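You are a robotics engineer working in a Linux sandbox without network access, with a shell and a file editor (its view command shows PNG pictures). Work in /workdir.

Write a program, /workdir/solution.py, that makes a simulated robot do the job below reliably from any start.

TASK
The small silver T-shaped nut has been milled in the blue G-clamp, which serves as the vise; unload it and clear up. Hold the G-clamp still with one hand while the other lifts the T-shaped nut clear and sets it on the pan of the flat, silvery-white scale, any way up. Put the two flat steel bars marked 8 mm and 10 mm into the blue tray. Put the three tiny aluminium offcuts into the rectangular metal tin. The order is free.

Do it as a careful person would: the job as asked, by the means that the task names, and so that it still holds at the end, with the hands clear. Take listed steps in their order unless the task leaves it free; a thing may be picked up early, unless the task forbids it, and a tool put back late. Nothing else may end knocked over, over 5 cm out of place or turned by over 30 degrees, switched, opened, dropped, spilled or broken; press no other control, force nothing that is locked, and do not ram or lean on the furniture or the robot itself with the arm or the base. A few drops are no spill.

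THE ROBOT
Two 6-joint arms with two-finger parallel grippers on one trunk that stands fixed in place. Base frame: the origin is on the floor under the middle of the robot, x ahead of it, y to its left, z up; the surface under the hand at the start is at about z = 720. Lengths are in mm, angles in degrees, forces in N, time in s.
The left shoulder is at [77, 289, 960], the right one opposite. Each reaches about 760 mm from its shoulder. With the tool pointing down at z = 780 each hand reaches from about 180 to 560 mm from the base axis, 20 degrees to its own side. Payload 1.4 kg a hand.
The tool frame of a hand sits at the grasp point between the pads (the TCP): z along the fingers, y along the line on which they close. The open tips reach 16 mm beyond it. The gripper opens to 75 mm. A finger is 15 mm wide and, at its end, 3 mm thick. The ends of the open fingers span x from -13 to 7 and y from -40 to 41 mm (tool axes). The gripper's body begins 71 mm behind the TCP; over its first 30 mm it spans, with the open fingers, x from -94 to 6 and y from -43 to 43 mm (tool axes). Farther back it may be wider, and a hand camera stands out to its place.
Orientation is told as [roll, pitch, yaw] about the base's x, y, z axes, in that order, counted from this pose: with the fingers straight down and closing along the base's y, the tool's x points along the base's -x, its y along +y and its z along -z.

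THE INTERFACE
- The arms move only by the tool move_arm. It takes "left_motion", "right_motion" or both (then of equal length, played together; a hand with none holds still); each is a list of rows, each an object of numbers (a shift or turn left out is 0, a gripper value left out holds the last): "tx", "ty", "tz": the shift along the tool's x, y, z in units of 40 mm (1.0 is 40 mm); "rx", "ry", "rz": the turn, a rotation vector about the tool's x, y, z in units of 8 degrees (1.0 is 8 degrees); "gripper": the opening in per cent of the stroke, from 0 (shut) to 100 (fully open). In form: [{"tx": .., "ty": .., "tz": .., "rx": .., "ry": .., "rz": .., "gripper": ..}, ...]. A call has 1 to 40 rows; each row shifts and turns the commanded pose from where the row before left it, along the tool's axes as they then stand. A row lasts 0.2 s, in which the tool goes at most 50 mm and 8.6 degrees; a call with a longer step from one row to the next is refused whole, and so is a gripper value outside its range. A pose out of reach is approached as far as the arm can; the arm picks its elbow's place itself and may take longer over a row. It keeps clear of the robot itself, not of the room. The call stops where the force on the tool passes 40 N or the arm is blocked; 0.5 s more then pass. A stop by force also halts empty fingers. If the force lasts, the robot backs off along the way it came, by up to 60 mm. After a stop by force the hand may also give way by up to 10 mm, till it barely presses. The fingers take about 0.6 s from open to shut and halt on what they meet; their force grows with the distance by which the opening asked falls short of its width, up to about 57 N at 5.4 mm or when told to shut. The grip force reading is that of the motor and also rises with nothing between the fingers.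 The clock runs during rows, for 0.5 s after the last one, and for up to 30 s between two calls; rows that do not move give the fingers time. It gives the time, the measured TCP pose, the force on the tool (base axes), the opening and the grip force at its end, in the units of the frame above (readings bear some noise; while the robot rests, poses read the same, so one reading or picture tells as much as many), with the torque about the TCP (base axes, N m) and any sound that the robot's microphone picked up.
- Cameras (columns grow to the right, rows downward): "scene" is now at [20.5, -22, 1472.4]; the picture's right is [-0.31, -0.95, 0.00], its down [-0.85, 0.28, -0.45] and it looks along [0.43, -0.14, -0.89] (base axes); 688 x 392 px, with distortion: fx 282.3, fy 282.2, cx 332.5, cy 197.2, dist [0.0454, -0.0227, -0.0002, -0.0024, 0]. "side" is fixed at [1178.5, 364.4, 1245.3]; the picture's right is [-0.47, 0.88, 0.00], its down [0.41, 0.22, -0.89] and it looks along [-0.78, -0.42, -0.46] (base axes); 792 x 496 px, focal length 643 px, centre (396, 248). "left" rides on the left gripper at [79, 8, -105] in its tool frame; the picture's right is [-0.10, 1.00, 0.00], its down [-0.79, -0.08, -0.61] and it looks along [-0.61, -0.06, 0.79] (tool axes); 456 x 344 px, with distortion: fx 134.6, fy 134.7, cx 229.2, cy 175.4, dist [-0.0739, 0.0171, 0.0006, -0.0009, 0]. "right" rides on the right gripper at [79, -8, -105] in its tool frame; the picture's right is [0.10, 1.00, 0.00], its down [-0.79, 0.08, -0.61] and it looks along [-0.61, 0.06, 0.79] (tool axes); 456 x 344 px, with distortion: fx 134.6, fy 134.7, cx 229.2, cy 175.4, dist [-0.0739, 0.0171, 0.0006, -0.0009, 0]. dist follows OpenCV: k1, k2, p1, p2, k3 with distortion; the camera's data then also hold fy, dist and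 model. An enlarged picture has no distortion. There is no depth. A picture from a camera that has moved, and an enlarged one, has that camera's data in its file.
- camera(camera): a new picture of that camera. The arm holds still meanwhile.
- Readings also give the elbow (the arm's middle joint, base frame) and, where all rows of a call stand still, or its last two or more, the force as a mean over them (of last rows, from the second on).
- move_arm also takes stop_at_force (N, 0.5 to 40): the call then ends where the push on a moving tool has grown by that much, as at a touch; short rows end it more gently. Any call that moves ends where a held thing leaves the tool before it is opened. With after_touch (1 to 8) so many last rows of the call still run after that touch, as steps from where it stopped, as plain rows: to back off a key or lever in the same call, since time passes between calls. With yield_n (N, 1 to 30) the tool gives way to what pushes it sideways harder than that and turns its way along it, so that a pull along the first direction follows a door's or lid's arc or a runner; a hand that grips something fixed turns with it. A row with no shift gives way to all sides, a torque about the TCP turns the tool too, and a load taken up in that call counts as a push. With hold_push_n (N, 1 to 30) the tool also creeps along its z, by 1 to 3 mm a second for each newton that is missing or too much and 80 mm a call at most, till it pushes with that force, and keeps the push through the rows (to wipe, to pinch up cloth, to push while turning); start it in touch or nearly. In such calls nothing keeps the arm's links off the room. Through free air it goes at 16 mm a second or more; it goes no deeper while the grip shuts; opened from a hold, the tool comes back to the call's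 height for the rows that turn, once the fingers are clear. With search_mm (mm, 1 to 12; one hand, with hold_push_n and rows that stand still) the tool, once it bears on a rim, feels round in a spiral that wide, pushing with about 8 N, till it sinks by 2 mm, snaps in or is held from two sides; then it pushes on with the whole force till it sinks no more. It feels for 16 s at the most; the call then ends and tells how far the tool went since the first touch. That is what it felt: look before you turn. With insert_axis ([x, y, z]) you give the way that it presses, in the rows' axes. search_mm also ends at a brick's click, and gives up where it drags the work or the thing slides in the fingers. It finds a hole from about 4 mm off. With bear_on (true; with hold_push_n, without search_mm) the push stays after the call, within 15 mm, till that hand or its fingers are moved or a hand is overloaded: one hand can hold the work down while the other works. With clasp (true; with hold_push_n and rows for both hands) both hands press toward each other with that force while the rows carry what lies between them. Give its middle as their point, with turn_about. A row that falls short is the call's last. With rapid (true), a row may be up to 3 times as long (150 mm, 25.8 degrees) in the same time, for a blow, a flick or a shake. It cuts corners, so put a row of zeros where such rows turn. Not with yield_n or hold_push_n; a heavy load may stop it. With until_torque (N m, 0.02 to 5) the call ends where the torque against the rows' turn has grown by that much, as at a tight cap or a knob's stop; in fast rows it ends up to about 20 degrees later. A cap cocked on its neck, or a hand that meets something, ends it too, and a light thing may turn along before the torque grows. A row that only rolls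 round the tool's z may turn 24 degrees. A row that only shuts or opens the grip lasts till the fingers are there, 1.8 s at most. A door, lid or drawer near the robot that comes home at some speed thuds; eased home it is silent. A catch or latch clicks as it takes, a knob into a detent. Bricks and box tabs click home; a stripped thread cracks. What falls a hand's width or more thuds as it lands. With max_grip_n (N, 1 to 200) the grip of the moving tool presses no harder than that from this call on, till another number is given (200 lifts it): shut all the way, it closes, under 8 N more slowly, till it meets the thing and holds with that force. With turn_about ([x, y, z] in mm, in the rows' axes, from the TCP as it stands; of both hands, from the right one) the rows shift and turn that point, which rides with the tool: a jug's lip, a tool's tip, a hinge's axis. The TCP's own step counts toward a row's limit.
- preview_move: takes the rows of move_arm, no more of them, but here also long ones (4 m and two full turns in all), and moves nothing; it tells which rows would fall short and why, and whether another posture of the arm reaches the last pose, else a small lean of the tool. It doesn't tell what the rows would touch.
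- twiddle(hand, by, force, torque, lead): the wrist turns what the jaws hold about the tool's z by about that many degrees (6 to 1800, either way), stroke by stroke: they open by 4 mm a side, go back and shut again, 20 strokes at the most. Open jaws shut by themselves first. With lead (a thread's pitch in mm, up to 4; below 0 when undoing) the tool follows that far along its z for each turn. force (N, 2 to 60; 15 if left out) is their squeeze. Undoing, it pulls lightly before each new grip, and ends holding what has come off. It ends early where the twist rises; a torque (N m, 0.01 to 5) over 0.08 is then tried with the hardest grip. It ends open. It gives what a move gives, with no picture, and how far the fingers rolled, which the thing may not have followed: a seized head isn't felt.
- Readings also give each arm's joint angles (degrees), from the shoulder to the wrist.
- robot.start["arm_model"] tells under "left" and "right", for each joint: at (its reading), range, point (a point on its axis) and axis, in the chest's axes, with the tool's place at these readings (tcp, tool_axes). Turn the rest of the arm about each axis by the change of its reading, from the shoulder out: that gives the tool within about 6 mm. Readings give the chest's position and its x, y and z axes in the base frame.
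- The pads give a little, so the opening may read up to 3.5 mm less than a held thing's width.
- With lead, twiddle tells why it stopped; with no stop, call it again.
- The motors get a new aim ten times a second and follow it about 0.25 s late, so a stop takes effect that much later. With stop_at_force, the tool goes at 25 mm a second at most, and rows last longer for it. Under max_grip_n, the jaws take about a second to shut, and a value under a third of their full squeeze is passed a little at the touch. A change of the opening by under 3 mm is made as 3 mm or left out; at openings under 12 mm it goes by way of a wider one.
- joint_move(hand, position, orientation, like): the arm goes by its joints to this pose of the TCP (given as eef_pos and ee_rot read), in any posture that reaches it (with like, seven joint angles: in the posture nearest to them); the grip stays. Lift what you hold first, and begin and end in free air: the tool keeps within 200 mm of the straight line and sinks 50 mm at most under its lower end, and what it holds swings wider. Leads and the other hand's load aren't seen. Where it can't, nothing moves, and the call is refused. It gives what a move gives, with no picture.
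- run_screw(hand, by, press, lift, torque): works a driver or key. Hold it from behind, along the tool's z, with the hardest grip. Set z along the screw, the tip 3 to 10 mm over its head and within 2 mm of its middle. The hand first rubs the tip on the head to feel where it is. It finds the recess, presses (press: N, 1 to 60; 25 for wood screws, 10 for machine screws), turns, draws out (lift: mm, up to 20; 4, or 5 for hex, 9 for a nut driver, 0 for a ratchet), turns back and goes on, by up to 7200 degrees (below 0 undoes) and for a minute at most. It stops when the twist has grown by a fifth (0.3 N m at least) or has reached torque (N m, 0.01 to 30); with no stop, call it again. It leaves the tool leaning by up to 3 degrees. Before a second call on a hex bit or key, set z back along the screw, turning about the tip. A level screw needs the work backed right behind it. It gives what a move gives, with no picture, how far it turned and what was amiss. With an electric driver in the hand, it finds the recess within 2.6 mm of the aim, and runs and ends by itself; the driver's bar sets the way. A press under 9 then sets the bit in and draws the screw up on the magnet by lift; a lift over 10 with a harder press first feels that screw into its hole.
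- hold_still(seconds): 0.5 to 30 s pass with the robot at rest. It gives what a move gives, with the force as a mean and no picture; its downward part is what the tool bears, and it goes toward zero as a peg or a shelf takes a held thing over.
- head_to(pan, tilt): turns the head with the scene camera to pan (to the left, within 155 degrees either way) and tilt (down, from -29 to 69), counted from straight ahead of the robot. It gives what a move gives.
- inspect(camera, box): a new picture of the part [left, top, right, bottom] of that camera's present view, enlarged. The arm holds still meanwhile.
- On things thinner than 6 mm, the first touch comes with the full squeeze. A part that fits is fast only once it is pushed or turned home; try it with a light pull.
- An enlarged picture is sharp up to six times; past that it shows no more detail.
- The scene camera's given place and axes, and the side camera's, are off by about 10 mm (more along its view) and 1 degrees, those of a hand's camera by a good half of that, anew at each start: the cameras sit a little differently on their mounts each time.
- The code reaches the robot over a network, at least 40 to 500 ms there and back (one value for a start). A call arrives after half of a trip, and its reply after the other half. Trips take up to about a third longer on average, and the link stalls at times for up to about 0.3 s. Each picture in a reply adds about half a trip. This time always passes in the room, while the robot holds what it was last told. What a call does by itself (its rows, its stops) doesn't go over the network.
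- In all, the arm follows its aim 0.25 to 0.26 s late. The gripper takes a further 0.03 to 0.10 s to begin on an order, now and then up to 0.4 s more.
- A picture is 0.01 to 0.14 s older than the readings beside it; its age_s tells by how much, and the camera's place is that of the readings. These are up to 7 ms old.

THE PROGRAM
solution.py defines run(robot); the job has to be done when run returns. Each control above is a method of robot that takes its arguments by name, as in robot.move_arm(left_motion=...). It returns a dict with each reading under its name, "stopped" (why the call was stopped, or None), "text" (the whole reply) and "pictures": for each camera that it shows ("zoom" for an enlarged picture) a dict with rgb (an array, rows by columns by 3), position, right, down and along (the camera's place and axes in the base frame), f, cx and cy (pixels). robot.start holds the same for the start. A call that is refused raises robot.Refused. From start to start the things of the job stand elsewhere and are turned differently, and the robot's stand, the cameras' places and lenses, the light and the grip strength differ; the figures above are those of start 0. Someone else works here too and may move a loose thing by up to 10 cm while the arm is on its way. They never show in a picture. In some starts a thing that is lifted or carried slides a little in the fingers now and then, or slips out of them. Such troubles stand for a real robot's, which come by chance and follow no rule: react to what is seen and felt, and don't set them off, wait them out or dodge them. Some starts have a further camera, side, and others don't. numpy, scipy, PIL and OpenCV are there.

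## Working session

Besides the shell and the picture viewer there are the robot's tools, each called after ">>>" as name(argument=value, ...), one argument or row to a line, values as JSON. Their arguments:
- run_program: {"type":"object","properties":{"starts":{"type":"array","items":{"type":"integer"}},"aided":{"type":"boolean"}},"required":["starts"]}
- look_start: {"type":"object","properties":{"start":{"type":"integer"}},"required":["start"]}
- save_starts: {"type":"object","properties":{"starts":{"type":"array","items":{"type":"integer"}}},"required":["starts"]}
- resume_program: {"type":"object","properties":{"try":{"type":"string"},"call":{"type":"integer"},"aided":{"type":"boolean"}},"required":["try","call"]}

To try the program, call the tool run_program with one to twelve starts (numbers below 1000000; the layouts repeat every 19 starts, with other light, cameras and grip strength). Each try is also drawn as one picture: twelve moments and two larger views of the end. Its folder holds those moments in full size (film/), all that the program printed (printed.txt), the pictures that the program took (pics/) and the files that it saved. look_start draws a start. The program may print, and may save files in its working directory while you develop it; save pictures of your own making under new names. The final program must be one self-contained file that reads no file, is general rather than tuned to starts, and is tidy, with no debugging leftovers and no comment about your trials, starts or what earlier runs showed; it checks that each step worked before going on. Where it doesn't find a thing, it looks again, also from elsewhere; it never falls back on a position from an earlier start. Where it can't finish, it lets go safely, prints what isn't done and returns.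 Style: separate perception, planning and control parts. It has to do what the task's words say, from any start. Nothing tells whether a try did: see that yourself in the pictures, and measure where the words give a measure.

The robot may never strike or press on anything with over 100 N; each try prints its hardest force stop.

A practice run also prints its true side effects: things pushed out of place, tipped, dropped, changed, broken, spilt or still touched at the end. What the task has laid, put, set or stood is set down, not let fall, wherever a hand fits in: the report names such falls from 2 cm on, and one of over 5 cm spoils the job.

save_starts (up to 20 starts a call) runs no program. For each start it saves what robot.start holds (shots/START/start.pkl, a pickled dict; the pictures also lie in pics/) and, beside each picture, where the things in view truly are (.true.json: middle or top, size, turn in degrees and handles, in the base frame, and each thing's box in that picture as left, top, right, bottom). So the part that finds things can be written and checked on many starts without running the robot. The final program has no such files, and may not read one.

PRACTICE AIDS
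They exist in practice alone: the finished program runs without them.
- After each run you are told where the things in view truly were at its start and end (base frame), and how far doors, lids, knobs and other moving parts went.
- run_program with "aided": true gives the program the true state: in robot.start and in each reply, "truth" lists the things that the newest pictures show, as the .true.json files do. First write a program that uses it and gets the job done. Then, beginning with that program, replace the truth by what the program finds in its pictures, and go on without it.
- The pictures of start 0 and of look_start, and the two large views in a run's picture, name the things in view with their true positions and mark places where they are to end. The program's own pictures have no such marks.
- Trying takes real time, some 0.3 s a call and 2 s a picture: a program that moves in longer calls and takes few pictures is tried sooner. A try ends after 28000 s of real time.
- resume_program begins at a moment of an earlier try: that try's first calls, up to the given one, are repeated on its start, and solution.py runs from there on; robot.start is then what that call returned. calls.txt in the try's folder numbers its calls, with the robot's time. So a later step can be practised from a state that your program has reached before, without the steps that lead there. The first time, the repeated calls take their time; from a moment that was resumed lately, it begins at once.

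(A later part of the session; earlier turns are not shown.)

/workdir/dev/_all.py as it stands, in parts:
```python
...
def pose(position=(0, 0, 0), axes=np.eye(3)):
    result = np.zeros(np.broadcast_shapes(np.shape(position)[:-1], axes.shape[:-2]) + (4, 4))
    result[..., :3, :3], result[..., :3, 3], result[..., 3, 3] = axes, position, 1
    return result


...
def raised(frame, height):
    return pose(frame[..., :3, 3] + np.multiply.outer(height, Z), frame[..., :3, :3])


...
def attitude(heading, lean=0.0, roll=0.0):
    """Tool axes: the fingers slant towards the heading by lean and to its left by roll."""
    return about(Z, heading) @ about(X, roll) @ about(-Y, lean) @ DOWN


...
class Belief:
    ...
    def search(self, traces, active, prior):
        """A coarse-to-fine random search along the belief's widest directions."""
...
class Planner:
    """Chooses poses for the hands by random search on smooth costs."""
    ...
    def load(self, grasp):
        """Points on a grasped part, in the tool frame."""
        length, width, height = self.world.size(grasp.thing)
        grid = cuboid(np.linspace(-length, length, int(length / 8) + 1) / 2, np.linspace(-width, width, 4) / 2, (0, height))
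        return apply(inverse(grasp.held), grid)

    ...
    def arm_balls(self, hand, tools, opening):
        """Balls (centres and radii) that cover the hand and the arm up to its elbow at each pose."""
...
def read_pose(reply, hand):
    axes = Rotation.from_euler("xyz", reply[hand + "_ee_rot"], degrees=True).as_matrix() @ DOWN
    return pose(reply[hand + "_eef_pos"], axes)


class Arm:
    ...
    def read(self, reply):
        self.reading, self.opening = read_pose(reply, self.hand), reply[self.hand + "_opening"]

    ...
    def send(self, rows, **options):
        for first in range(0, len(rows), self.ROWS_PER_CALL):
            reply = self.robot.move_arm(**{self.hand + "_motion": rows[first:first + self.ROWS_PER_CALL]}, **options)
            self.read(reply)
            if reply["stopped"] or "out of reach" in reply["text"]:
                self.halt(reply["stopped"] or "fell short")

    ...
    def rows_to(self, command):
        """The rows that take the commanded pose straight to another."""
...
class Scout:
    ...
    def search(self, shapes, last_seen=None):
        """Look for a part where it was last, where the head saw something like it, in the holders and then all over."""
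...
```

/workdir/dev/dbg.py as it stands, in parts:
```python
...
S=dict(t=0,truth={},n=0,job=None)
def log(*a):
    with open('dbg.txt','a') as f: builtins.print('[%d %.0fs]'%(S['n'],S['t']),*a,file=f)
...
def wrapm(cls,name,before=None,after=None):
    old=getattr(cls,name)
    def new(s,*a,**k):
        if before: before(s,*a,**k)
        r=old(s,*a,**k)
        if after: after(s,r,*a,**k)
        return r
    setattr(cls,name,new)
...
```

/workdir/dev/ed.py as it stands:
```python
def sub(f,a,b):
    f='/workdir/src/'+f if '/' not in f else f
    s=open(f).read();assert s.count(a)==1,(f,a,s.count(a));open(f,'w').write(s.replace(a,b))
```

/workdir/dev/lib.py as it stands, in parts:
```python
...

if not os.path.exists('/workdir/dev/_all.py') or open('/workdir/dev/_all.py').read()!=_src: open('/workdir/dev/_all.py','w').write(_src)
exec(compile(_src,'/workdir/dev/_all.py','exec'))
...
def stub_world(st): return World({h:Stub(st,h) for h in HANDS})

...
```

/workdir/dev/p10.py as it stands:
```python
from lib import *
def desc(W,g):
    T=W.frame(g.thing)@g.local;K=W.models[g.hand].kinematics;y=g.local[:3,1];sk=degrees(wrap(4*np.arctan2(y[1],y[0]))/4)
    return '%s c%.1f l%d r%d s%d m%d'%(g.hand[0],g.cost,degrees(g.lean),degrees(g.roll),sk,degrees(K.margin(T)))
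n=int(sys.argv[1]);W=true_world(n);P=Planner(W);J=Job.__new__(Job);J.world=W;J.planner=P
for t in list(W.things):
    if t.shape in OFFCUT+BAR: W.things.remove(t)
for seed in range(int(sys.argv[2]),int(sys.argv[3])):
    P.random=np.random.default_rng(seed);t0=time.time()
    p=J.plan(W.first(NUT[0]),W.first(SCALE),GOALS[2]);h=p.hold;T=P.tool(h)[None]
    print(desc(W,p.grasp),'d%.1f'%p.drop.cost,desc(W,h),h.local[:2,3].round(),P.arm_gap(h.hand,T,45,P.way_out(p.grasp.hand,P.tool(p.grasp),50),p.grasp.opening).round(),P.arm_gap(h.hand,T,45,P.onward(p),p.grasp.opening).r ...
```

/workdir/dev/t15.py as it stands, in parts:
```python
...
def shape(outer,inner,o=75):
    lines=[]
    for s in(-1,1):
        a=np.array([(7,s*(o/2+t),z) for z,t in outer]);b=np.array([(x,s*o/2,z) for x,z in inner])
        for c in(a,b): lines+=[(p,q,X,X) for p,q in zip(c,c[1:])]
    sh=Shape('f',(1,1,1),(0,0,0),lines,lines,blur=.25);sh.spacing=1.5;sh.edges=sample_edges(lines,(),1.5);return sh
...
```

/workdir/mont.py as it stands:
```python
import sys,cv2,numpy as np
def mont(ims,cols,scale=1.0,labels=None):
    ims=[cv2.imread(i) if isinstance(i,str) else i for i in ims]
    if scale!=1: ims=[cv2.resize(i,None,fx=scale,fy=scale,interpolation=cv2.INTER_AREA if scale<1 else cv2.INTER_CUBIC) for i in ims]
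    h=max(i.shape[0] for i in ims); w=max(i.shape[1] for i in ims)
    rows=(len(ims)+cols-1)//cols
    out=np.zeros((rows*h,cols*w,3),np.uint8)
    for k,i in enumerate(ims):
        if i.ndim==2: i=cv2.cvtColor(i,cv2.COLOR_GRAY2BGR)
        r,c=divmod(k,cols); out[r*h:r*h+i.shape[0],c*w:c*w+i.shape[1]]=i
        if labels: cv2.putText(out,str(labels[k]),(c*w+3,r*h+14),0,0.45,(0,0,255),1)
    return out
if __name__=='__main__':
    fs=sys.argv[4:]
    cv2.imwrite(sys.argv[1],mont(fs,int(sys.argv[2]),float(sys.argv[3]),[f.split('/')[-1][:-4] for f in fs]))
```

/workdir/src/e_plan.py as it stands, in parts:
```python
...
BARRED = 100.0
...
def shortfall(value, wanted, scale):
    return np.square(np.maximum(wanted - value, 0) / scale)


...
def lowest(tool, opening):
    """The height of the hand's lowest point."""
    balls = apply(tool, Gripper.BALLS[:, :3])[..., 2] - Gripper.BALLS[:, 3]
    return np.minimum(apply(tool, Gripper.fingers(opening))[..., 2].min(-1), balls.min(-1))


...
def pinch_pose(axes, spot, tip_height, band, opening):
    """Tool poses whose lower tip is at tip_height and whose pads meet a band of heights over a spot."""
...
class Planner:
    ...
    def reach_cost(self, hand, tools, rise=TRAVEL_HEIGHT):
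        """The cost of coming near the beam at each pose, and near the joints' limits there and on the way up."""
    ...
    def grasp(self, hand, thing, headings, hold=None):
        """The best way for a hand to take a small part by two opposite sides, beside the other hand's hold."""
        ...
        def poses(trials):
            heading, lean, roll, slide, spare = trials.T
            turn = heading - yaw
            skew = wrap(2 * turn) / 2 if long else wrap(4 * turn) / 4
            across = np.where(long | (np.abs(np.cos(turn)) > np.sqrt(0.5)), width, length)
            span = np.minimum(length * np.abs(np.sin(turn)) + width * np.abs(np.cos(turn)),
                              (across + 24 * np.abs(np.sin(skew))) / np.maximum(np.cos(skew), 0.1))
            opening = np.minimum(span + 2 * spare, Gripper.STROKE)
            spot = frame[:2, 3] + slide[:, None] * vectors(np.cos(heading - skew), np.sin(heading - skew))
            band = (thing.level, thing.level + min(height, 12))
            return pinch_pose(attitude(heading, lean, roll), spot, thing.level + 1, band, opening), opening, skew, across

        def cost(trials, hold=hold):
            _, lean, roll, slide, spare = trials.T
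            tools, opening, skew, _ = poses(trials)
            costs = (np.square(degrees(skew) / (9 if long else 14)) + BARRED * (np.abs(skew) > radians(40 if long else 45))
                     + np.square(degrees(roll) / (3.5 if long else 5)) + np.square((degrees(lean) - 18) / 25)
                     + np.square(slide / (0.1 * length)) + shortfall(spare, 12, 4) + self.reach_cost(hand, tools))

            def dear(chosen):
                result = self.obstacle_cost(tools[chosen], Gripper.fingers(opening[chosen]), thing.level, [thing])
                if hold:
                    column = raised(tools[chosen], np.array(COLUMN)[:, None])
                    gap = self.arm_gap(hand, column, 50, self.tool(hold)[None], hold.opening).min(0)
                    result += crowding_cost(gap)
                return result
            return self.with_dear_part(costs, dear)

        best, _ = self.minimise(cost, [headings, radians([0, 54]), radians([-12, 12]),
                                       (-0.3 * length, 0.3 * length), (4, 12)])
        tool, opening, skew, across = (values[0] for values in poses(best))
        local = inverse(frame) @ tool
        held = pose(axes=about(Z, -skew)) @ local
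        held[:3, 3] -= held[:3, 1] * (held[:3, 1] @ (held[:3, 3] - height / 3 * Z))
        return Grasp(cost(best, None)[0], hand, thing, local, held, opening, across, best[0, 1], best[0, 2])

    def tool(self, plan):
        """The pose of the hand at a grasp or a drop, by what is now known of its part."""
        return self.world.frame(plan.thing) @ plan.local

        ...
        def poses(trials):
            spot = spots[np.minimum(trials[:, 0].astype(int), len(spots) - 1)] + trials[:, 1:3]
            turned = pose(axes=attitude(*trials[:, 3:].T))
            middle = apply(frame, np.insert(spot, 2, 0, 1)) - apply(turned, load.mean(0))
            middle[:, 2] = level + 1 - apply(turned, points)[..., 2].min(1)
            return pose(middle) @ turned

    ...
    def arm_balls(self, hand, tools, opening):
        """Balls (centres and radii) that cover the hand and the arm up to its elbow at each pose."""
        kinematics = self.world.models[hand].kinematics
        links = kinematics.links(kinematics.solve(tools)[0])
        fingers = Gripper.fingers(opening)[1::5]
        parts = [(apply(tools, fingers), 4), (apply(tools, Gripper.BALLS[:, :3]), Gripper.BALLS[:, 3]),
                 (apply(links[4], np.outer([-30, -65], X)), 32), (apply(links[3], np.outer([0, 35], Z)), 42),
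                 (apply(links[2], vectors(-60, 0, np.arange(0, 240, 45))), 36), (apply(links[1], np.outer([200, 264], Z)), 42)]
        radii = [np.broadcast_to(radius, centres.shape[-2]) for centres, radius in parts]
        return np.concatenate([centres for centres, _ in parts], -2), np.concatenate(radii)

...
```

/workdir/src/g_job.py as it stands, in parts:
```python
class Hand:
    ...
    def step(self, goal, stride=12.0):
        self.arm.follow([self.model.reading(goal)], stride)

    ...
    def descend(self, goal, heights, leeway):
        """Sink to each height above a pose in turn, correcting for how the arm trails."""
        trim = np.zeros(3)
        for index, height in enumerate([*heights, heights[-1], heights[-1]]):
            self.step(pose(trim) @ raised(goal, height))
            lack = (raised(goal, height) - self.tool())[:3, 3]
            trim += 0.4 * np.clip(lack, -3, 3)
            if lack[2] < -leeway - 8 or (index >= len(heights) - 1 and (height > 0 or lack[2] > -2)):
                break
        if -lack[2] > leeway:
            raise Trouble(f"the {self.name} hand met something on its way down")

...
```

```bash
cd /workdir; grep -n "" runs/020_start2026/dbg.txt | sed -n '84,200p' | cut -c1-230 | grep -v " travel\| park"
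```

```text
84:[118 172s] admit scene scale want 1 cands 0.93 0.40 0.36 0.31 -> [745. -18.]
85:[118 172s] admit scene tray want 1 cands 0.95 0.27 -1.00 -1.00 -> [577.  77.](-3.2 6.3 0°)
86:[118 172s] admit scene clamp want 1 cands 0.85 0.28 0.28 0.27 -> [523. 257.](-3.8 6.4 0°)
87:[118 172s] admit scene tin want 1 cands 0.78 0.34 0.33 0.31 -> [239. 523.](-6.3 6.0 0°)
88:[118 172s] admit scene nut want 1 cands 0.80 0.38 0.37 0.33 -> [570. 285.](-3.4 6.1 -0°)
89:[118 172s] admit scene bar want 2 cands 1.10 1.08 0.83 0.00 -0.25 -> [397. 129.](-3.6 4.8 0°) [688. 151.](-1.2 5.4 -1°)
90:[118 172s] admit scene offcut want 1 cands 0.84 0.36 0.32 0.23 -> [270. 302.](-5.0 4.3 1°)
91:[118 172s] TAKE offcut left c0.0 l19 r0 s-1 m16 o45 w21
93:[121 192s] observe left scale 0.83/23 tray 0.79/34(-0.4 6.7 0°) clamp 0.68/122(-0.8 7.0 0°) nut 0.82/60(-0.5 6.5 -0°) bar 1.00/18(-0.9 5.1 0°) bar 0.92/52(1.2 5.7 -1°) offcut 0.98/96(-2.1 4.6 0°)
94:[122 194s]   step left to [271.7 305.6 766.7] err [-2.5 -0.  -1.8] ang 0.4 open 46.0
95:[123 194s] observe left scale 0.65/7 tray 0.80/19(-0.4 6.7 0°) clamp 0.71/54(-0.5 7.1 0°) bar 0.89/23(-0.9 5.0 0°) bar 0.74/19(1.2 5.7 -1°) offcut 0.83/52(-2.1 4.6 1°)
96:[124 196s]   step left to [271.8 305.5 754.7] err [-3.2  0.1 -1.8] ang 0.5 open 46.0
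97:[125 197s]   step left to [273.  305.5 746.4] err [-0.1 -0.  -0.9] ang 0.2 open 46.0
98:[126 199s]   step left to [272.5 305.5 739.5] err [-1.4 -0.2  2.3] ang 0.3 open 45.6
99:[127 200s]   step left to [272.7 305.6 738.3] err [-1.6  0.3  3.4] ang 0.3 open 45.8
100:[128 201s]   step left to [273.  305.5 737.1] err [-1.9  0.1  4.6] ang 0.3 open 45.8
101:[129 202s] grip left 0 -> 21.0 force 57.2
102:[130 205s]   step left to [275.4 306.8 809.4] err [-0.9 -1.2  1.7] ang 0.1 open 21.0
103:[130 205s] SET tin c0.4 [-40.  -2.   7.]
105:[132 209s] observe left scale 0.85/47 tray 0.82/64(1.7 7.1 0°) clamp 0.81/129(1.7 7.5 0°) tin 0.85/92(-1.6 6.4 0°) nut 0.54/27(1.6 6.9 -0°) bar 1.00/9(1.3 5.4 0°) bar 0.82/32(3.2 6.1 -1°) offcut 0.65/28(0.1 5.7 1°) offcut 0.85
106:[133 211s]   step left to [210.6 499.9 790.5] err [-1.4 -1.4 -1.6] ang 0.5 open 21.0
107:[134 213s]   step left to [211.1 500.4 764.1] err [-2.2 -1.7 -2.1] ang 0.5 open 21.0
108:[135 214s]   step left to [211.8 500.9 753.7] err [-1.6 -2.6 -2.3] ang 0.8 open 21.0
109:[136 215s]   step left to [211.9 501.5 747.1] err [-0.4 -0.1  0.3] ang 0.1 open 21.0
110:[137 216s] grip left 37 -> 37.0 force 0.2
111:[138 218s]   step left to [211.5 501.5 819.4] err [0.5 0.3 1. ] ang 0.1 open 37.0
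112:[140 218s] observe left scale 0.97/10 tray 0.82/39(1.6 6.8 0°) clamp 0.83/144(1.9 7.3 0°) tin 0.96/172(-1.3 6.1 0°) nut 0.47/32(1.7 6.6 -0°) bar 0.85/38(3.1 5.6 -1°) offcut 0.83/112(1.0 5.5 1°) offcut 0.73/56(1.2 6.2 -0°)
113:[140 218s] admit left offcut want 1 cands 0.90@4 -> [212. 501.]@4(0.4 5.1 0°)
116:[142 226s] TAKE bar right c1.2 l32 r0 s5 m15 o59 w34
118:[146 236s] observe right tray 1.00/11(3.6 7.6 0°) clamp 0.57/201(4.0 8.0 0°) tin 0.71/46(0.7 6.8 0°) nut 0.15/9(3.7 7.3 -0°) bar 0.76/195(3.3 6.0 0°)
119:[147 240s]   step right to [408.4 121.6 763.5] err [-0.7 -3.6 -6.6] ang 1.0 open 60.1
120:[148 240s] observe right clamp 0.76/73(4.1 8.0 0°) tin 0.81/19(0.9 6.8 0°) bar 0.87/91(3.4 6.0 0°)
121:[149 241s]   step right to [408.6 121.6 754.5] err [ 0.8 -2.1 -3.4] ang 0.6 open 60.1
122:[150 242s]   step right to [408.2 122.4 746.7] err [ 1.5 -1.9 -3.5] ang 0.4 open 60.1
123:[151 244s]   step right to [407.8 122.9 740.6] err [ 1.9 -2.3 -0.5] ang 0.7 open 60.1
124:[152 244s] grip right 0 -> 34.2 force 57.0
125:[153 247s]   step right to [411.8 123.6 809.4] err [ -1.5  -5.7 -13.2] ang 1.8 open 34.2
126:[153 247s] SET tray c0.2 [-30.  -1.   6.]
128:[155 251s] observe right scale 0.64/134(5.3 7.8 0°) tray 0.81/95(3.0 6.7 0°) clamp 0.56/157(3.4 7.2 0°) nut 0.43/26(3.1 6.6 -0°)
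129:[156 253s]   step right to [555.8  49.1 789.2] err [ -5.2  -6.6 -12.4] ang 2.2 open 34.2
130:[157 254s]   step right to [557.   50.3 763.4] err [ -7.3  -6.2 -14.2] ang 2.4 open 34.2
131:[158 256s]   step right to [558.2  51.5 753.6] err [-3.  -3.  -7.9] ang 1.3 open 34.2
132:[159 257s]   step right to [558.5  51.8 747.8] err [-1.  -1.1 -3.7] ang 0.2 open 34.2
133:[160 258s] grip right 50 -> 50.4 force 0.1
134:[161 260s]   step right to [557.2  51.1 816.2] err [ 0.9 -0.5 -4.1] ang 0.4 open 50.4
135:[163 260s] observe right scale 0.75/137(4.8 7.7 0°) tray 0.94/220(2.7 8.5 0°) clamp 0.59/183(3.2 7.1 0°) nut 0.53/36(2.8 6.5 -0°) bar 0.72/15(4.1 5.4 -1°)
136:[163 260s] admit right bar want 1 cands 1.04@4 -> [567.  56.]@4(3.0 6.7 -0°)
139:[166 274s] TAKE bar left c12.6 l43 r-9 s-18 m10 o65 w34
141:[169 283s] observe left scale 0.99/75(4.1 7.1 -0°) tray 1.00/44(2.0 8.0 -0°) bar 0.82/234(3.5 5.3 -1°)
142:[170 286s]   step left to [686.5 150.8 767.9] err [-0.9 -0.5 -0.2] ang 0.2 open 64.9
143:[171 286s] observe left scale 0.73/40(4.3 7.2 -0°) tray 1.00/29(2.3 8.1 -0°) bar 0.76/51(3.9 5.4 -1°)
144:[172 288s]   step left to [686.9 150.9 758.9] err [-0.9  1.6 -0.1] ang 0.1 open 64.9
145:[173 289s]   step left to [687.2 150.3 750. ] err [-0.3 -0.6 -1.2] ang 0.1 open 64.9
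146:[174 290s]   step left to [687.2 150.8 743.4] err [ 0.6  1.1 -0.2] ang 0.3 open 64.9
147:[175 291s] grip left 0 -> 0.0 force 43.8
148:[176 292s] grip left 50 -> 50.8 force 0.0
149:[176 292s] PRINT Setback: the left hand missed the bar.
152:[197 304s] admit scene scale want 1 cands 0.92 0.42 0.33 0.27 -> [752. -18.]
153:[197 304s] admit scene tray want 1 cands 0.80 0.34 -1.00 -1.00 -> [584.  75.](4.1 5.9 1°)
154:[197 304s] admit scene clamp want 1 cands 0.90 0.32 0.32 0.27 -> [531. 257.](4.2 5.9 0°)
155:[197 304s] admit scene tin want 1 cands 0.75 0.46 0.37 0.25 -> [248. 524.](3.0 6.8 0°)
156:[197 304s] admit scene nut want 1 cands 0.80 0.50 0.33 0.22 -> [577. 285.](3.9 5.9 -1°)
157:[197 304s] admit scene bar want 1 cands 1.10 -0.68 -0.93 -0.99 -> [708. 138.](3.9 5.6 0°)
158:[197 304s] TAKE bar left c17.4 l45 r-9 s-8 m2 o49 w35
160:[200 326s] observe left scale 0.95/108(6.0 6.8 0°) tray 0.98/57(4.4 5.8 1°) bar 0.90/119(4.6 5.7 0°)
161:[201 329s]   step left to [693.8 131.1 766.5] err [-2.3 -0.2 -3.8] ang 0.7 open 50.8
162:[202 329s] observe left scale 0.61/38(5.6 6.9 0°) tray 1.00/31(4.2 5.9 1°) bar 0.42/25(4.6 5.8 0°)
163:[203 330s]   step left to [693.7 131.2 757.5] err [-1.6  1.5 -3.6] ang 0.4 open 50.8
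164:[204 332s]   step left to [694.4 130.6 749.7] err [ 0.2 -1.6  0.6] ang 0.1 open 50.8
165:[205 333s]   step left to [694.  131.5 742. ] err [-0.2  1.1 -0.1] ang 0.1 open 50.8
166:[206 334s] grip left 0 -> 0.0 force 43.4
167:[207 335s] grip left 51 -> 50.6 force 0.0
168:[207 335s] PRINT Setback: the left hand missed the bar.
171:[225 347s] admit scene scale want 1 cands 0.94 0.44 0.33 0.32 -> [757. -30.]
172:[225 347s] admit scene tray want 1 cands 0.96 0.31 -1.00 -1.00 -> [584.  75.](3.5 5.9 0°)
173:[225 347s] admit scene clamp want 1 cands 0.91 0.39 0.27 0.22 -> [530. 257.](3.3 5.9 0°)
174:[225 347s] admit scene tin want 1 cands 0.78 0.38 0.30 0.28 -> [246. 523.](0.6 6.4 0°)
175:[225 347s] admit scene nut want 1 cands 0.79 0.34 0.31 0.28 -> [577. 285.](3.5 6.1 -1°)
176:[225 347s] admit scene bar want 1 cands -0.12 -0.43 -0.67 -0.75 -> 
178:[228 364s] observe left scale 0.90/175(5.4 7.0 0°) tray 0.92/151(3.7 5.9 0°) bar 0.92/150(2.5 7.0 -0°)
179:[228 364s] admit left bar want 1 cands 0.38 0.33 0.29 0.02@4 -> 
181:[231 370s] observe left scale 0.89/224(5.5 7.0 0°) tray 0.89/139(3.6 5.9 0°) clamp 0.76/63(3.5 5.9 0°) nut 0.76/88(3.5 6.1 -1°) bar 0.91/86(2.6 6.7 -0°)
182:[231 370s] admit left bar want 1 cands 0.37 0.31@18 0.30@4 0.24 -> 
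184:[234 376s] observe left scale 0.79/189(5.4 7.2 0°) tray 0.95/228(3.6 6.0 0°) clamp 0.80/46(3.2 6.1 0°) bar 0.88/167(2.6 6.8 -0°)
185:[234 376s] admit left bar want 1 cands 0.42@4 0.33@4 0.25 0.25@4 -> 
187:[237 380s] observe left scale 0.73/79(5.5 7.2 0°) tray 0.98/256(3.6 6.0 0°) clamp 0.82/17(3.3 6.0 0°) bar 0.94/213(2.6 6.8 -0°)
188:[237 380s] admit left bar want 1 cands 0.37@4 0.36@4 0.33 0.28 -> 
190:[240 388s] observe left tin 0.97/135(0.4 6.5 0°) offcut 0.95/89(0.3 5.8 -0°) offcut 0.77/84(2.9 7.4 0°) offcut 1.00/67(0.6 5.1 0°)
191:[240 388s] admit left bar want 1 cands 0.30 0.13 0.09@4 0.07@4 -> 
195:[245 399s] observe right 
196:[245 399s] admit right bar want 1 cands 0.28 0.13 -> 
198:[248 403s] observe right scale 1.00/8
199:[248 403s] admit right bar want 1 cands -1.23 -> 
```

```bash
cd /workdir; grep -n "" runs/020_start2026/dbg.txt | sed -n '66,83p' | cut -c1-200; grep -n "PRINT\|TAKE\|SET\|admit scene bar\|GIVE" runs/020_start2026/dbg.txt | tail -14 | cut -c1-200; python3 dev/mont.py v/a.jpg 1 0.55 runs/020_start2026/ad_228.jpg runs/020_start2026/ad_231.jpg
```

```text
66:[83 141s]   step left to [270.7 542.7 763.1] err [-1.  -1.5 -3.4] ang 0.7 open 16.8
67:[84 142s]   step left to [270.9 543.3 753. ] err [-2.6 -1.5 -3.4] ang 0.6 open 16.8
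68:[85 144s]   step left to [271.7 543.6 746.5] err [-0.8 -0.1 -1.2] ang 0.6 open 16.8
69:[86 145s] grip left 33 -> 33.0 force 0.0
70:[87 147s]   step left to [273.7 546.4 817.8] err [ 0.1  0.4 -0.2] ang 0.1 open 33.0
71:[89 147s] observe left tin 0.98/124(-4.1 6.5 0°) offcut 0.93/125(-3.6 7.9 1°)
72:[89 147s] admit left offcut want 1 cands 0.84@4 -> [273. 546.]@4(-2.8 8.3 0°)
73:[89 147s] TAKE offcut left c0.0 l14 r0 s0 m17 o45 w21
74:[90 156s]  travel left to [270.  305.9 810.4] err [-1.   1.9 -0.4] open 46.0
75:[92 156s] observe left scale 0.78/15 tray 0.92/18(-1.9 6.8 0°) clamp 0.74/141(-2.5 6.8 0°) nut 0.76/70(-2.5 6.9 -1°) bar 0.91/29(-3.0 5.6 0°) bar 0.94/51(-1.3 6.4 0°) offcut 0.92/95(-3.9 5.4 -0°)
76:[93 158s]   step left to [269.9 305.9 766.4] err [-2.8  1.1 -2.8] ang 0.8 open 46.0
77:[94 158s] observe left tray 0.82/11(-1.9 6.8 0°) clamp 0.77/56(-2.5 6.8 0°) bar 0.87/27(-3.0 5.6 0°) bar 0.87/26(-1.3 6.4 0°) offcut 0.92/52(-3.9 5.4 -0°)
78:[95 160s]   step left to [269.9 305.9 754.4] err [-2.9  0.6 -3.1] ang 0.5 open 46.0
79:[96 161s]   step left to [271.1 305.6 746.6] err [ 0.9  1.2 -1.8] ang 0.2 open 46.0
80:[97 162s] STOPPED move_arm stopped in row 3 (left hand): the force on the tool passed its limit at 40 N (the readings are from after the stop); the commanded pose is now the measured one
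81:[97 162s] PRINT Setback: the left arm stopped in row 3 (left hand): the force on the tool passed its limit at 40 N (the readings are from after the stop); the commanded pose is now the measured one
82:[97 162s]  park left
83:[98 170s]  travel left to [ 49.7 550.4 997.5] err [ 0.2 -0.1 -1.5] open 46.0
168:[207 335s] PRINT Setback: the left hand missed the bar.
176:[225 347s] admit scene bar want 1 cands -0.12 -0.43 -0.67 -0.75 -> 
258:[306 529s] PRINT No bar was found.
261:[308 566s] TAKE clamp right c8.3 l51 r-5 s0 m32 o28 w11
270:[318 586s] TAKE nut left c8.8 l15 r0 s20 m0 o53 w21
280:[328 605s] SET scale c11.8 [-42.  54.  29.]
287:[334 615s] PRINT Setback: the left arm fell short.
291:[336 618s] GIVE WAY left [701. 143. 831.]
297:[343 635s] SET scale c12.2 [-42.  54.  28.]
315:[376 662s] admit scene bar want 1 cands -0.15 -0.22 -0.47 -0.52 -> 
322:[382 683s] PRINT No way was found to take the bar to the tray.
325:[384 694s] PRINT Done: 3 x offcut to the tin.
326:[384 694s] PRINT NOT DONE: 1 x bar to the tray.
327:[384 694s] PRINT Done: 1 x nut to the scale.
python3.13: can't open file '/workdir/dev/mont.py': [Errno 2] No such file or directory
```

View /workdir/v/a.jpg

```text
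The path /workdir/v/a.jpg does not exist. Please provide a valid path.
```

```bash
cd /workdir; python3 mont.py v/a.jpg 1 0.6 runs/020_start2026/ad_228.jpg runs/020_start2026/ad_231.jpg; python3 - <<'E'
import pickle
L=pickle.load(open('runs/020_start2026/log.pkl','rb'))
for i in (94,95,96,97,124,125,126,127,128,129,170,171,172,173,174,175):
    n,k,r=L[i]
    if 'left_eef_pos' in r: print(i,n,r['left_eef_pos'],r['left_wrist_force'],r['left_joint angles'] if 'left_joint angles' in r else '', [ {a:round(b,2) for a,b in row.items() if abs(b)>.01} for row in k.get('left_motion',[])] if i==97 else '')
print(L[334][2]['text'][:600])
E
```

```text
95 move_arm [268.3, 299.8, 746.7] [-0.5, 0.9, 2.5] [-2.0, 14.8, 0.0, 151.1, 8.4, 74.5, -61.3] 
96 move_arm [273.3, 300.1, 740.2] [-1.1, 0.9, 2.2] [-2.0, 17.1, 0.0, 150.7, 6.1, 74.4, -61.2] 
97 move_arm [271.4, 300.1, 736.5] [0.1, 0.3, 1.1] [-2.0, 18.0, 0.0, 151.1, 5.0, 74.4, -61.2] [{'tx': 0.15, 'ty': -0.15, 'tz': 0.12, 'rx': 0.08, 'ry': 0.07, 'rz': -0.04}, {'tx': 0.02, 'ty': -0.02, 'tz': 0.06, 'ry': 0.01, 'rz': 0.01}, {}]
124 move_arm [268.2, 300.2, 748.2] [0.2, -0.2, 2.3] [-5.9, 14.4, 0.0, 151.6, 8.9, 69.2, -66.5] 
125 move_arm [272.5, 300.0, 740.7] [-0.7, -0.4, 1.9] [-5.8, 16.9, 0.0, 151.3, 6.3, 69.1, -66.5] 
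126 move_arm [270.7, 299.9, 737.0] [-0.9, 0.2, 13.0] [-5.8, 17.8, 0.0, 151.6, 5.2, 69.2, -66.4] 
127 move_arm [270.7, 300.4, 736.9] [-1.5, 0.8, 13.7] [-5.9, 17.9, 0.0, 151.6, 5.2, 69.2, -66.4] 
128 move_arm [270.7, 300.1, 736.9] [-2.8, 0.2, 15.4] [-5.8, 17.9, 0.0, 151.6, 5.2, 69.2, -66.4] 
129 move_arm [275.0, 301.3, 736.5] [-2.7, 0.1, 14.7] [-5.8, 18.1, 0.0, 151.6, 4.0, 69.6, -66.3] 
170 move_arm [684.5, 141.9, 769.1] [-1.4, 0.8, 2.0] [17.4, 73.7, 0.0, 43.2, 24.9, 113.0, 46.7] 
172 move_arm [684.1, 144.9, 759.4] [-1.9, 1.3, 3.1] [17.1, 74.1, 0.0, 44.9, 22.8, 113.0, 46.7] 
173 move_arm [685.0, 141.9, 749.4] [3.1, -1.5, 0.5] [17.4, 76.1, 0.0, 43.0, 22.7, 113.0, 46.7] 
174 move_arm [685.9, 144.1, 743.8] [1.4, -1.4, 1.2] [17.1, 76.4, 0.0, 43.9, 21.2, 113.0, 46.7] 
175 move_arm [688.9, 144.7, 746.2] [-1.3, 0.5, 1.5] [17.1, 76.4, 0.0, 43.9, 20.4, 113.5, 46.8] 
time_s: 615.1
left_eef_pos: [672.4, -18.8, 775.0]
left_ee_rot: [11.0, -52.1, -51.8]
left_wrist_force: [-5.9, 2.9, 1.4]
left_ft_torque: [0.03, 0.03, 0.01]
left_opening: 21.2
left_grasp_force: 56.4
left_joint angles: [26.2, 79.5, 0.0, 36.4, 11.8, 80.7, -15.6]
left_elbow: [311.0, 175.9, 1008.0]
left hand out of reach, approached as far as the arm can: row 2 (row 2: the arm would meet the other arm; short by 4.0 mm and 0.0 degrees)
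right_eef_pos: [483.9, 195.7, 756.8]
right_ee_rot: [-10.7, -54.3, 51.8]
right_wrist_force: [-2.3, -3.2, 1.5]
right_ft_torque: [-0.01, -0.02, 0.04]
right_opening: 10.5
r
```

View /workdir/v/a.jpg

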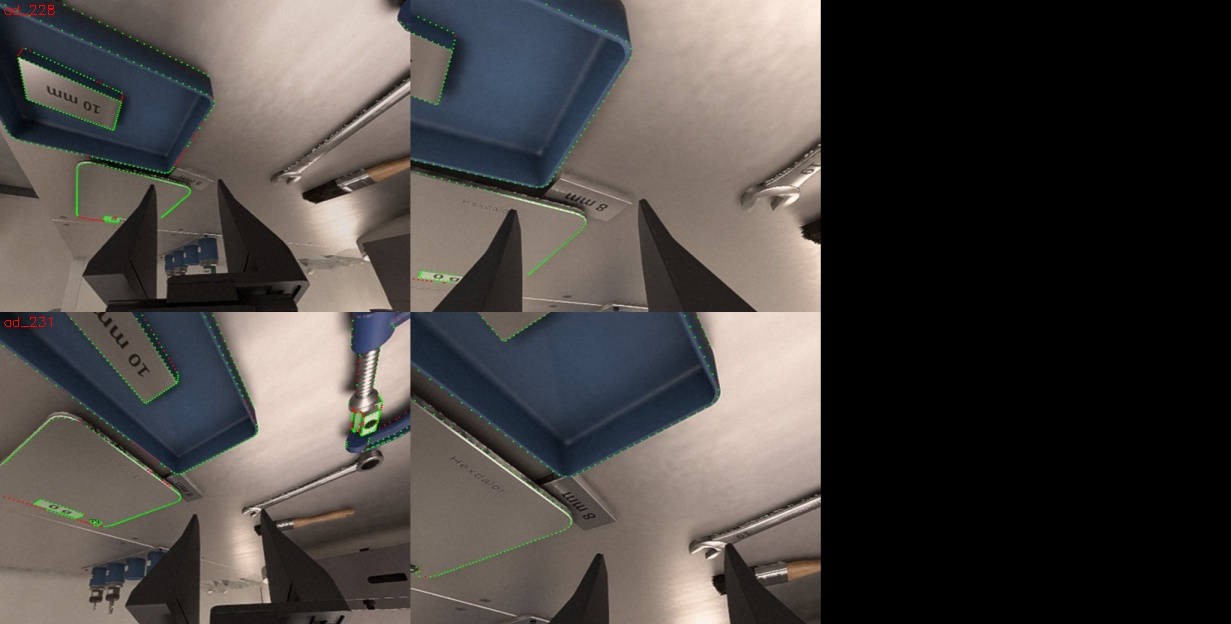

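```bash
cd /workdir; cat > dev/p8.py <<'E'
from rp import *
L=pickle.load(open('runs/020_start2026/log.pkl','rb'));W=stub_world(L[0][2]);P=Planner(W)
for i in (326,328,329,330,332,333,334):
    r=L[i][2]
    if 'left_eef_pos' not in r: continue
    a,ra=P.arm_balls('left',read_pose(r,'left'),22);b,rb=P.arm_balls('right',read_pose(r,'right'),11)
    d=np.linalg.norm(a[:,None]-b[None],axis=-1)-ra[:,None]-rb[None];k=np.unravel_index(d.argmin(),d.shape)
    print(i,d.min().round(),k,len(a),a[k[0]],ra[k[0]],b[k[1]],rb[k[1]],r['left_eef_pos'])
E
python3 dev/p8.py; sed -n '259,300p' runs/020_start2026/dbg.txt | cut -c1-200; ls runs/020_start2026/film/
```

```text
326 32.0 (np.int64(56), np.int64(51)) 89 [520.73 238.55 831.9 ] 17.0 [489.41 209.09 862.3 ] 4.0 [568.2, 282.3, 737.7]
328 34.0 (np.int64(56), np.int64(51)) 89 [517.26 238.36 899.78] 17.0 [489.49 209.1  862.4 ] 4.0 [562.7, 282.8, 804.9]
329 50.0 (np.int64(84), np.int64(78)) 89 [ 436.55  114.3  1046.79] 36.0 [416.6  160.71 940.64] 32.0 [668.3, -17.2, 827.5]
332 19.0 (np.int64(84), np.int64(78)) 89 [ 442.75  111.65 1008.11] 36.0 [416.6  160.71 940.64] 32.0 [673.4, -18.5, 781.8]
333 16.0 (np.int64(84), np.int64(78)) 89 [ 443.17  111.22 1003.15] 36.0 [416.71 160.71 940.64] 32.0 [672.4, -18.8, 775.0]
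334 16.0 (np.int64(84), np.int64(78)) 89 [ 443.17  111.22 1003.15] 36.0 [416.71 160.71 940.64] 32.0 [672.4, -18.8, 775.0]
[306 529s]  park left
[307 565s]  travel left to [ 55.3 550.1 995.6] err [ 1.2 -1.1  1.6] open 50.6
[308 566s] TAKE clamp right c8.3 l51 r-5 s0 m32 o28 w11
[310 577s]  travel right to [488.3 186.7 815.1] err [-0.7 -0.8  0.5] open 29.4
[312 577s] observe right tray 0.95/77(2.8 6.5 0°) clamp 0.69/361(2.5 6.5 0°) nut 0.66/82(2.3 6.7 -0°) bar 0.31/13(2.1 7.0 -0°)
[313 580s]   step right to [487.9 186.8 786.1] err [-1.2  0.2 -1.8] ang 0.2 open 29.4
[314 580s] observe right tray 0.95/49(2.7 6.4 0°) clamp 0.74/149(2.4 6.4 0°) nut 0.58/28(2.2 6.6 -0°)
[315 582s]   step right to [487.8 186.7 759.1] err [-0.3 -1.2 -0.2] ang 0.4 open 29.4
[316 583s]   step right to [487.9 187.2 750.2] err [-1.2 -0.6 -1.2] ang 0.4 open 29.4
[317 584s]   step right to [488.4 187.2 743.7] err [ 0.4 -1.  -1.3] ang 0.3 open 29.4
[318 586s] grip right 0 -> 10.5 force 22.7
[318 586s] TAKE nut left c8.8 l15 r0 s20 m0 o53 w21
[319 595s]  travel left to [574.6 286.6 810.7] err [-1.2  0.6 -1. ] open 53.5
[321 595s] observe left scale 0.96/68(4.8 7.6 0°) tray 0.84/101(2.6 6.4 0°) clamp 0.86/347(4.1 6.0 1°) nut 0.84/216(2.9 5.8 0°)
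[322 597s]   step left to [575.3 285.8 781.7] err [-2.5 -0.6 -4.1] ang 0.3 open 53.5
[323 597s] observe left scale 1.00/23(4.8 7.7 0°) tray 0.91/67(2.6 6.4 0°) clamp 0.86/163(2.7 6.0 1°) nut 0.86/110(2.5 5.9 0°)
[324 599s]   step left to [574.9 285.8 754.7] err [-2.2  0.  -4.4] ang 0.5 open 53.5
[325 600s]   step left to [575.8 285.8 746.9] err [2.1 0.5 0.2] ang 0.4 open 53.5
[326 601s]   step left to [574.6 285.6 739.4] err [ 0.5 -0.7  0.2] ang 0.2 open 53.5
[327 603s] grip left 0 -> 21.2 force 57.2
[328 605s]   step left to [571.5 285.4 809.3] err [-1.3 -0.2 -2.7] ang 0.4 open 21.2
[328 605s] SET scale c11.8 [-42.  54.  29.]
[329 610s]  travel left to [679.2 -10.6 835. ] err [-3.6  0.7 -9.4] open 21.2
[330 610s] observe left scale 0.88/165(4.8 7.7 0°) tray 1.00/27(2.6 6.4 0°)
[331 612s]   step left to [679.2 -10.6 808. ] err [-3.2  1.5 -7.7] ang 1.1 open 21.2
[332 613s]   step left to [680.4 -11.2 782.2] err [-1.5  1.2 -3.7] ang 0.7 open 21.2
[333 614s]   step left to [680.5 -11.4 772.2] err [-2.6  1.2 -0.4] ang 0.9 open 21.2
[334 615s] TEXT move_arm left hand out of reach, approached as far as the arm can: row 2 (row 2: the arm would meet the other arm; short by 4.0 mm and 0.0 degrees)
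[334 615s] PRINT Setback: the left arm fell short.
[335 617s]   step left to [677.9 -10.2 809.9] err [-1.   0.7 -8.5] ang 0.3 open 21.2
[335 617s]  park right
[336 618s] grip right 26 -> 26.7 force 0.1
[336 618s] GIVE WAY left [701. 143. 831.]
[337 620s]  travel left to [700.8 142.9 830.9] err [ -4.8   0.4 -16.5] open 21.2
[339 632s]  travel right to [  78.8 -542.4  997.9] err [-0.2  0.8 -0. ] open 26.7
[341 635s]  travel left to [599.5  57.6 863.1] err [-0.2 -0.8 -8.6] open 21.2
[343 635s] observe left tray 0.97/110(2.6 6.4 0°) bar 0.86/145(1.9 7.0 -0°)
[343 635s] admit left scale want 1 cands 0.76 -> [755. -29.](2.5 7.6 0°)
[343 635s] SET scale c12.2 [-42.  54.  28.]
[344 639s]  travel left to [676.7 -11.5 834.9] err [-1.1 -0.7 -8.6] open 21.2
[345 639s] observe left tray 1.00/26(2.6 6.4 0°) scale 0.87/166(2.4 7.6 0°)
[346 641s]   step left to [676.6 -11.4 807.9] err [-1.   1.8 -6.7] ang 0.5 open 21.2
00_0s.png
01_39s.png
02_68s.png
03_106s.png
04_147s.png
05_192s.png
06_239s.png
07_304s.png
08_347s.png
09_461s.png
10_595s.png
11_694s.png
```

```bash
cd /workdir; cat > dev/s1.py <<'E'
import pickle,glob,re,sys,numpy as np
rows=[]
for d in sorted(sum([glob.glob('runs/%s_*'%p) for p in sys.argv[1:]],[])):
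    L=pickle.load(open(d+'/log.pkl','rb'));lines=open(d+'/dbg.txt').read().split('\n');kind=None;steps=[]
    for ln in lines:
        m=re.match(r'\[(\d+) \d+s\] +(.*)',ln)
        if not m: continue
        n,t=int(m[1]),m[2]
        if t.startswith('TAKE'): kind=t.split()[1];steps=[];tk=t
        if t.startswith('step'): steps.append((n,t.split()[1],float(re.search(r'err \[(.*?)\]',t)[1].split()[2])))
        if t.startswith('grip') and ' 0 ->' in t and kind:
            h=steps[-1][1];f=[L[s[0]][2][h+'_wrist_force'][2] for s in steps]
            rows.append((kind,steps[-1][2],f[-1]-f[1],len(steps)));kind=None
for k in ('offcut','bar','nut','clamp'):
    R=np.array([r[1:] for r in rows if r[0]==k]);print(k,len(R),'errz',np.percentile(R[:,0],[0,10,50,75,90,100]).round(1),'dF',np.percentile(R[:,1],[0,10,50,75,90,100]).round(1),'touch',(R[:,1]>5).mean().round(2))
E
python3 dev/s1.py 017 019 020
```

```text
offcut 72 errz [-2.3 -1.1  0.2  1.1  2.3  6.2] dF [-3.9 -0.9  0.9  1.8  3.4 13.1] touch 0.06
bar 53 errz [-2.  -1.1 -0.1  0.7  1.1  4.5] dF [-3.  -1.4  1.1  2.4  3.3  4. ] touch 0.0
nut 27 errz [-2.2 -0.4  0.6  1.2  2.2  3.2] dF [-1.5 -1.1  0.8  1.4  2.1  3.2] touch 0.0
clamp 27 errz [-1.4 -1.1 -0.3  0.3  1.2  2.3] dF [-1.  -0.6  0.1  0.8  1.4  1.9] touch 0.0
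```

```bash
cd /workdir; python3 - <<'E'
import sys;sys.path.insert(0,'/workdir/dev')
from ed import sub
sub('e_plan.py','''            band = (thing.level, thing.level + min(height, 12))
            return pinch_pose(attitude(heading, lean, roll), spot, thing.level + 1, band, opening), opening, skew, across
''','''            axes, flank = attitude(heading, lean, roll), min(height, 12)
            rise = np.abs(axes[:, 2, 1]) * (opening + across) / 2
            lower_tip = np.clip(2 - rise, -1, 1)
            tools = pinch_pose(axes, spot, thing.level + lower_tip, (thing.level, thing.level + flank), opening)
            return tools, opening, skew, across, flank - lower_tip - rise
''')
sub('e_plan.py','tools, opening, skew, _ = poses(trials)','tools, opening, skew, _, bite = poses(trials)')
sub('e_plan.py','''shortfall(spare, 12, 4) + self.reach_cost(hand, tools))
''','''shortfall(spare, 12, 4) + shortfall(bite, 6.5, 1)
                     + BARRED * (bite < 3) + self.reach_cost(hand, tools))
''')
sub('e_plan.py','tool, opening, skew, across = (values[0]','tool, opening, skew, across, _ = (values[0]')
sub('e_plan.py','np.outer([-30, -65], X)), 32)','np.outer([-30, -65], X)), 36)')
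sub('e_plan.py','np.arange(0, 240, 45))), 36)','np.arange(0, 240, 45))), 42)')
sub('g_job.py','''            self.step(pose(trim) @ raised(goal, height))
''','''            self.step(pose(trim) @ raised(goal, height), 12 if height > 0 else 3)
''')
E
cat >> dev/dbg.py <<'E'
def probe(H,grasp):
    if grasp.thing.shape is CLAMP: return
    A=H.arm;goal=H.planner.tool(grasp);f0=S['last'][H.name+'_wrist_force'][2];c0=A.command;out=[]
    for k in range(1,9):
        A.send(A.rows_to(raised(A.command,-1.5))+[{'tz':0.0}]);f=S['last'][H.name+'_wrist_force'][2]
        out.append('%.1f/%.0f'%(lowest(H.tool(),A.opening)-grasp.thing.level,f-f0))
        if f-f0>7: break
    log('PROBE',grasp.thing.shape.name,H.name,'lean %d'%degrees(grasp.lean),goal[:2,3].round(),' '.join(out))
    H.step(raised(goal,6));H.descend(goal,[0],7)
if os.path.exists('/workdir/dev/PROBE'): wrapm(Hand,'pinch',before=probe)
E
touch dev/PROBE; (python3 dev/p10.py 12 0 4 > dev/o1.txt &); python3 dev/p1.py 12 9 6; sleep 20; cat dev/o1.txt
```

```text
12
   bar [689. 146.] l c15.9 l45 r-4 s-18 m6 d0.1
   nut [573. 279.] l c12.5 l14 r1 s25 m5 d8.7 HOLD r c10.1 l51 r-6 s-1 m35 at [-78. -20.] gap 26 21 60s
9
   nut [602.  17.] r c5.7 l32 r10 s4 m11 d0.0 HOLD l c17.5 l50 r20 s-11 m32 at [-39.  25.] gap 21 21 57s
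6
   offcut [725.  91.] l c16.4 l51 r-11 s-24 m6 d0.6
   nut [ 602. -253.] r c2.9 l14 r8 s-2 m13 d0.0 HOLD l c14.0 l50 r-20 s-7 m7 at [-12.  44.] gap 30 30 36s
l c12.8 l15 r0 s24 m4 d8.4 r c8.6 l51 r-9 s-2 m35 [-80. -19.] [29.] [27.] 39s
l c13.5 l15 r1 s25 m5 d8.3 r c10.0 l50 r-6 s-3 m33 [-78. -20.] [29.] [23.] 40s
l c12.4 l14 r0 s23 m3 d9.1 r c10.2 l51 r-6 s0 m35 [-79. -20.] [27.] [21.] 37s
l c12.1 l14 r0 s24 m4 d8.9 r c10.3 l51 r-5 s0 m34 [-78. -20.] [27.] [20.] 35s
```

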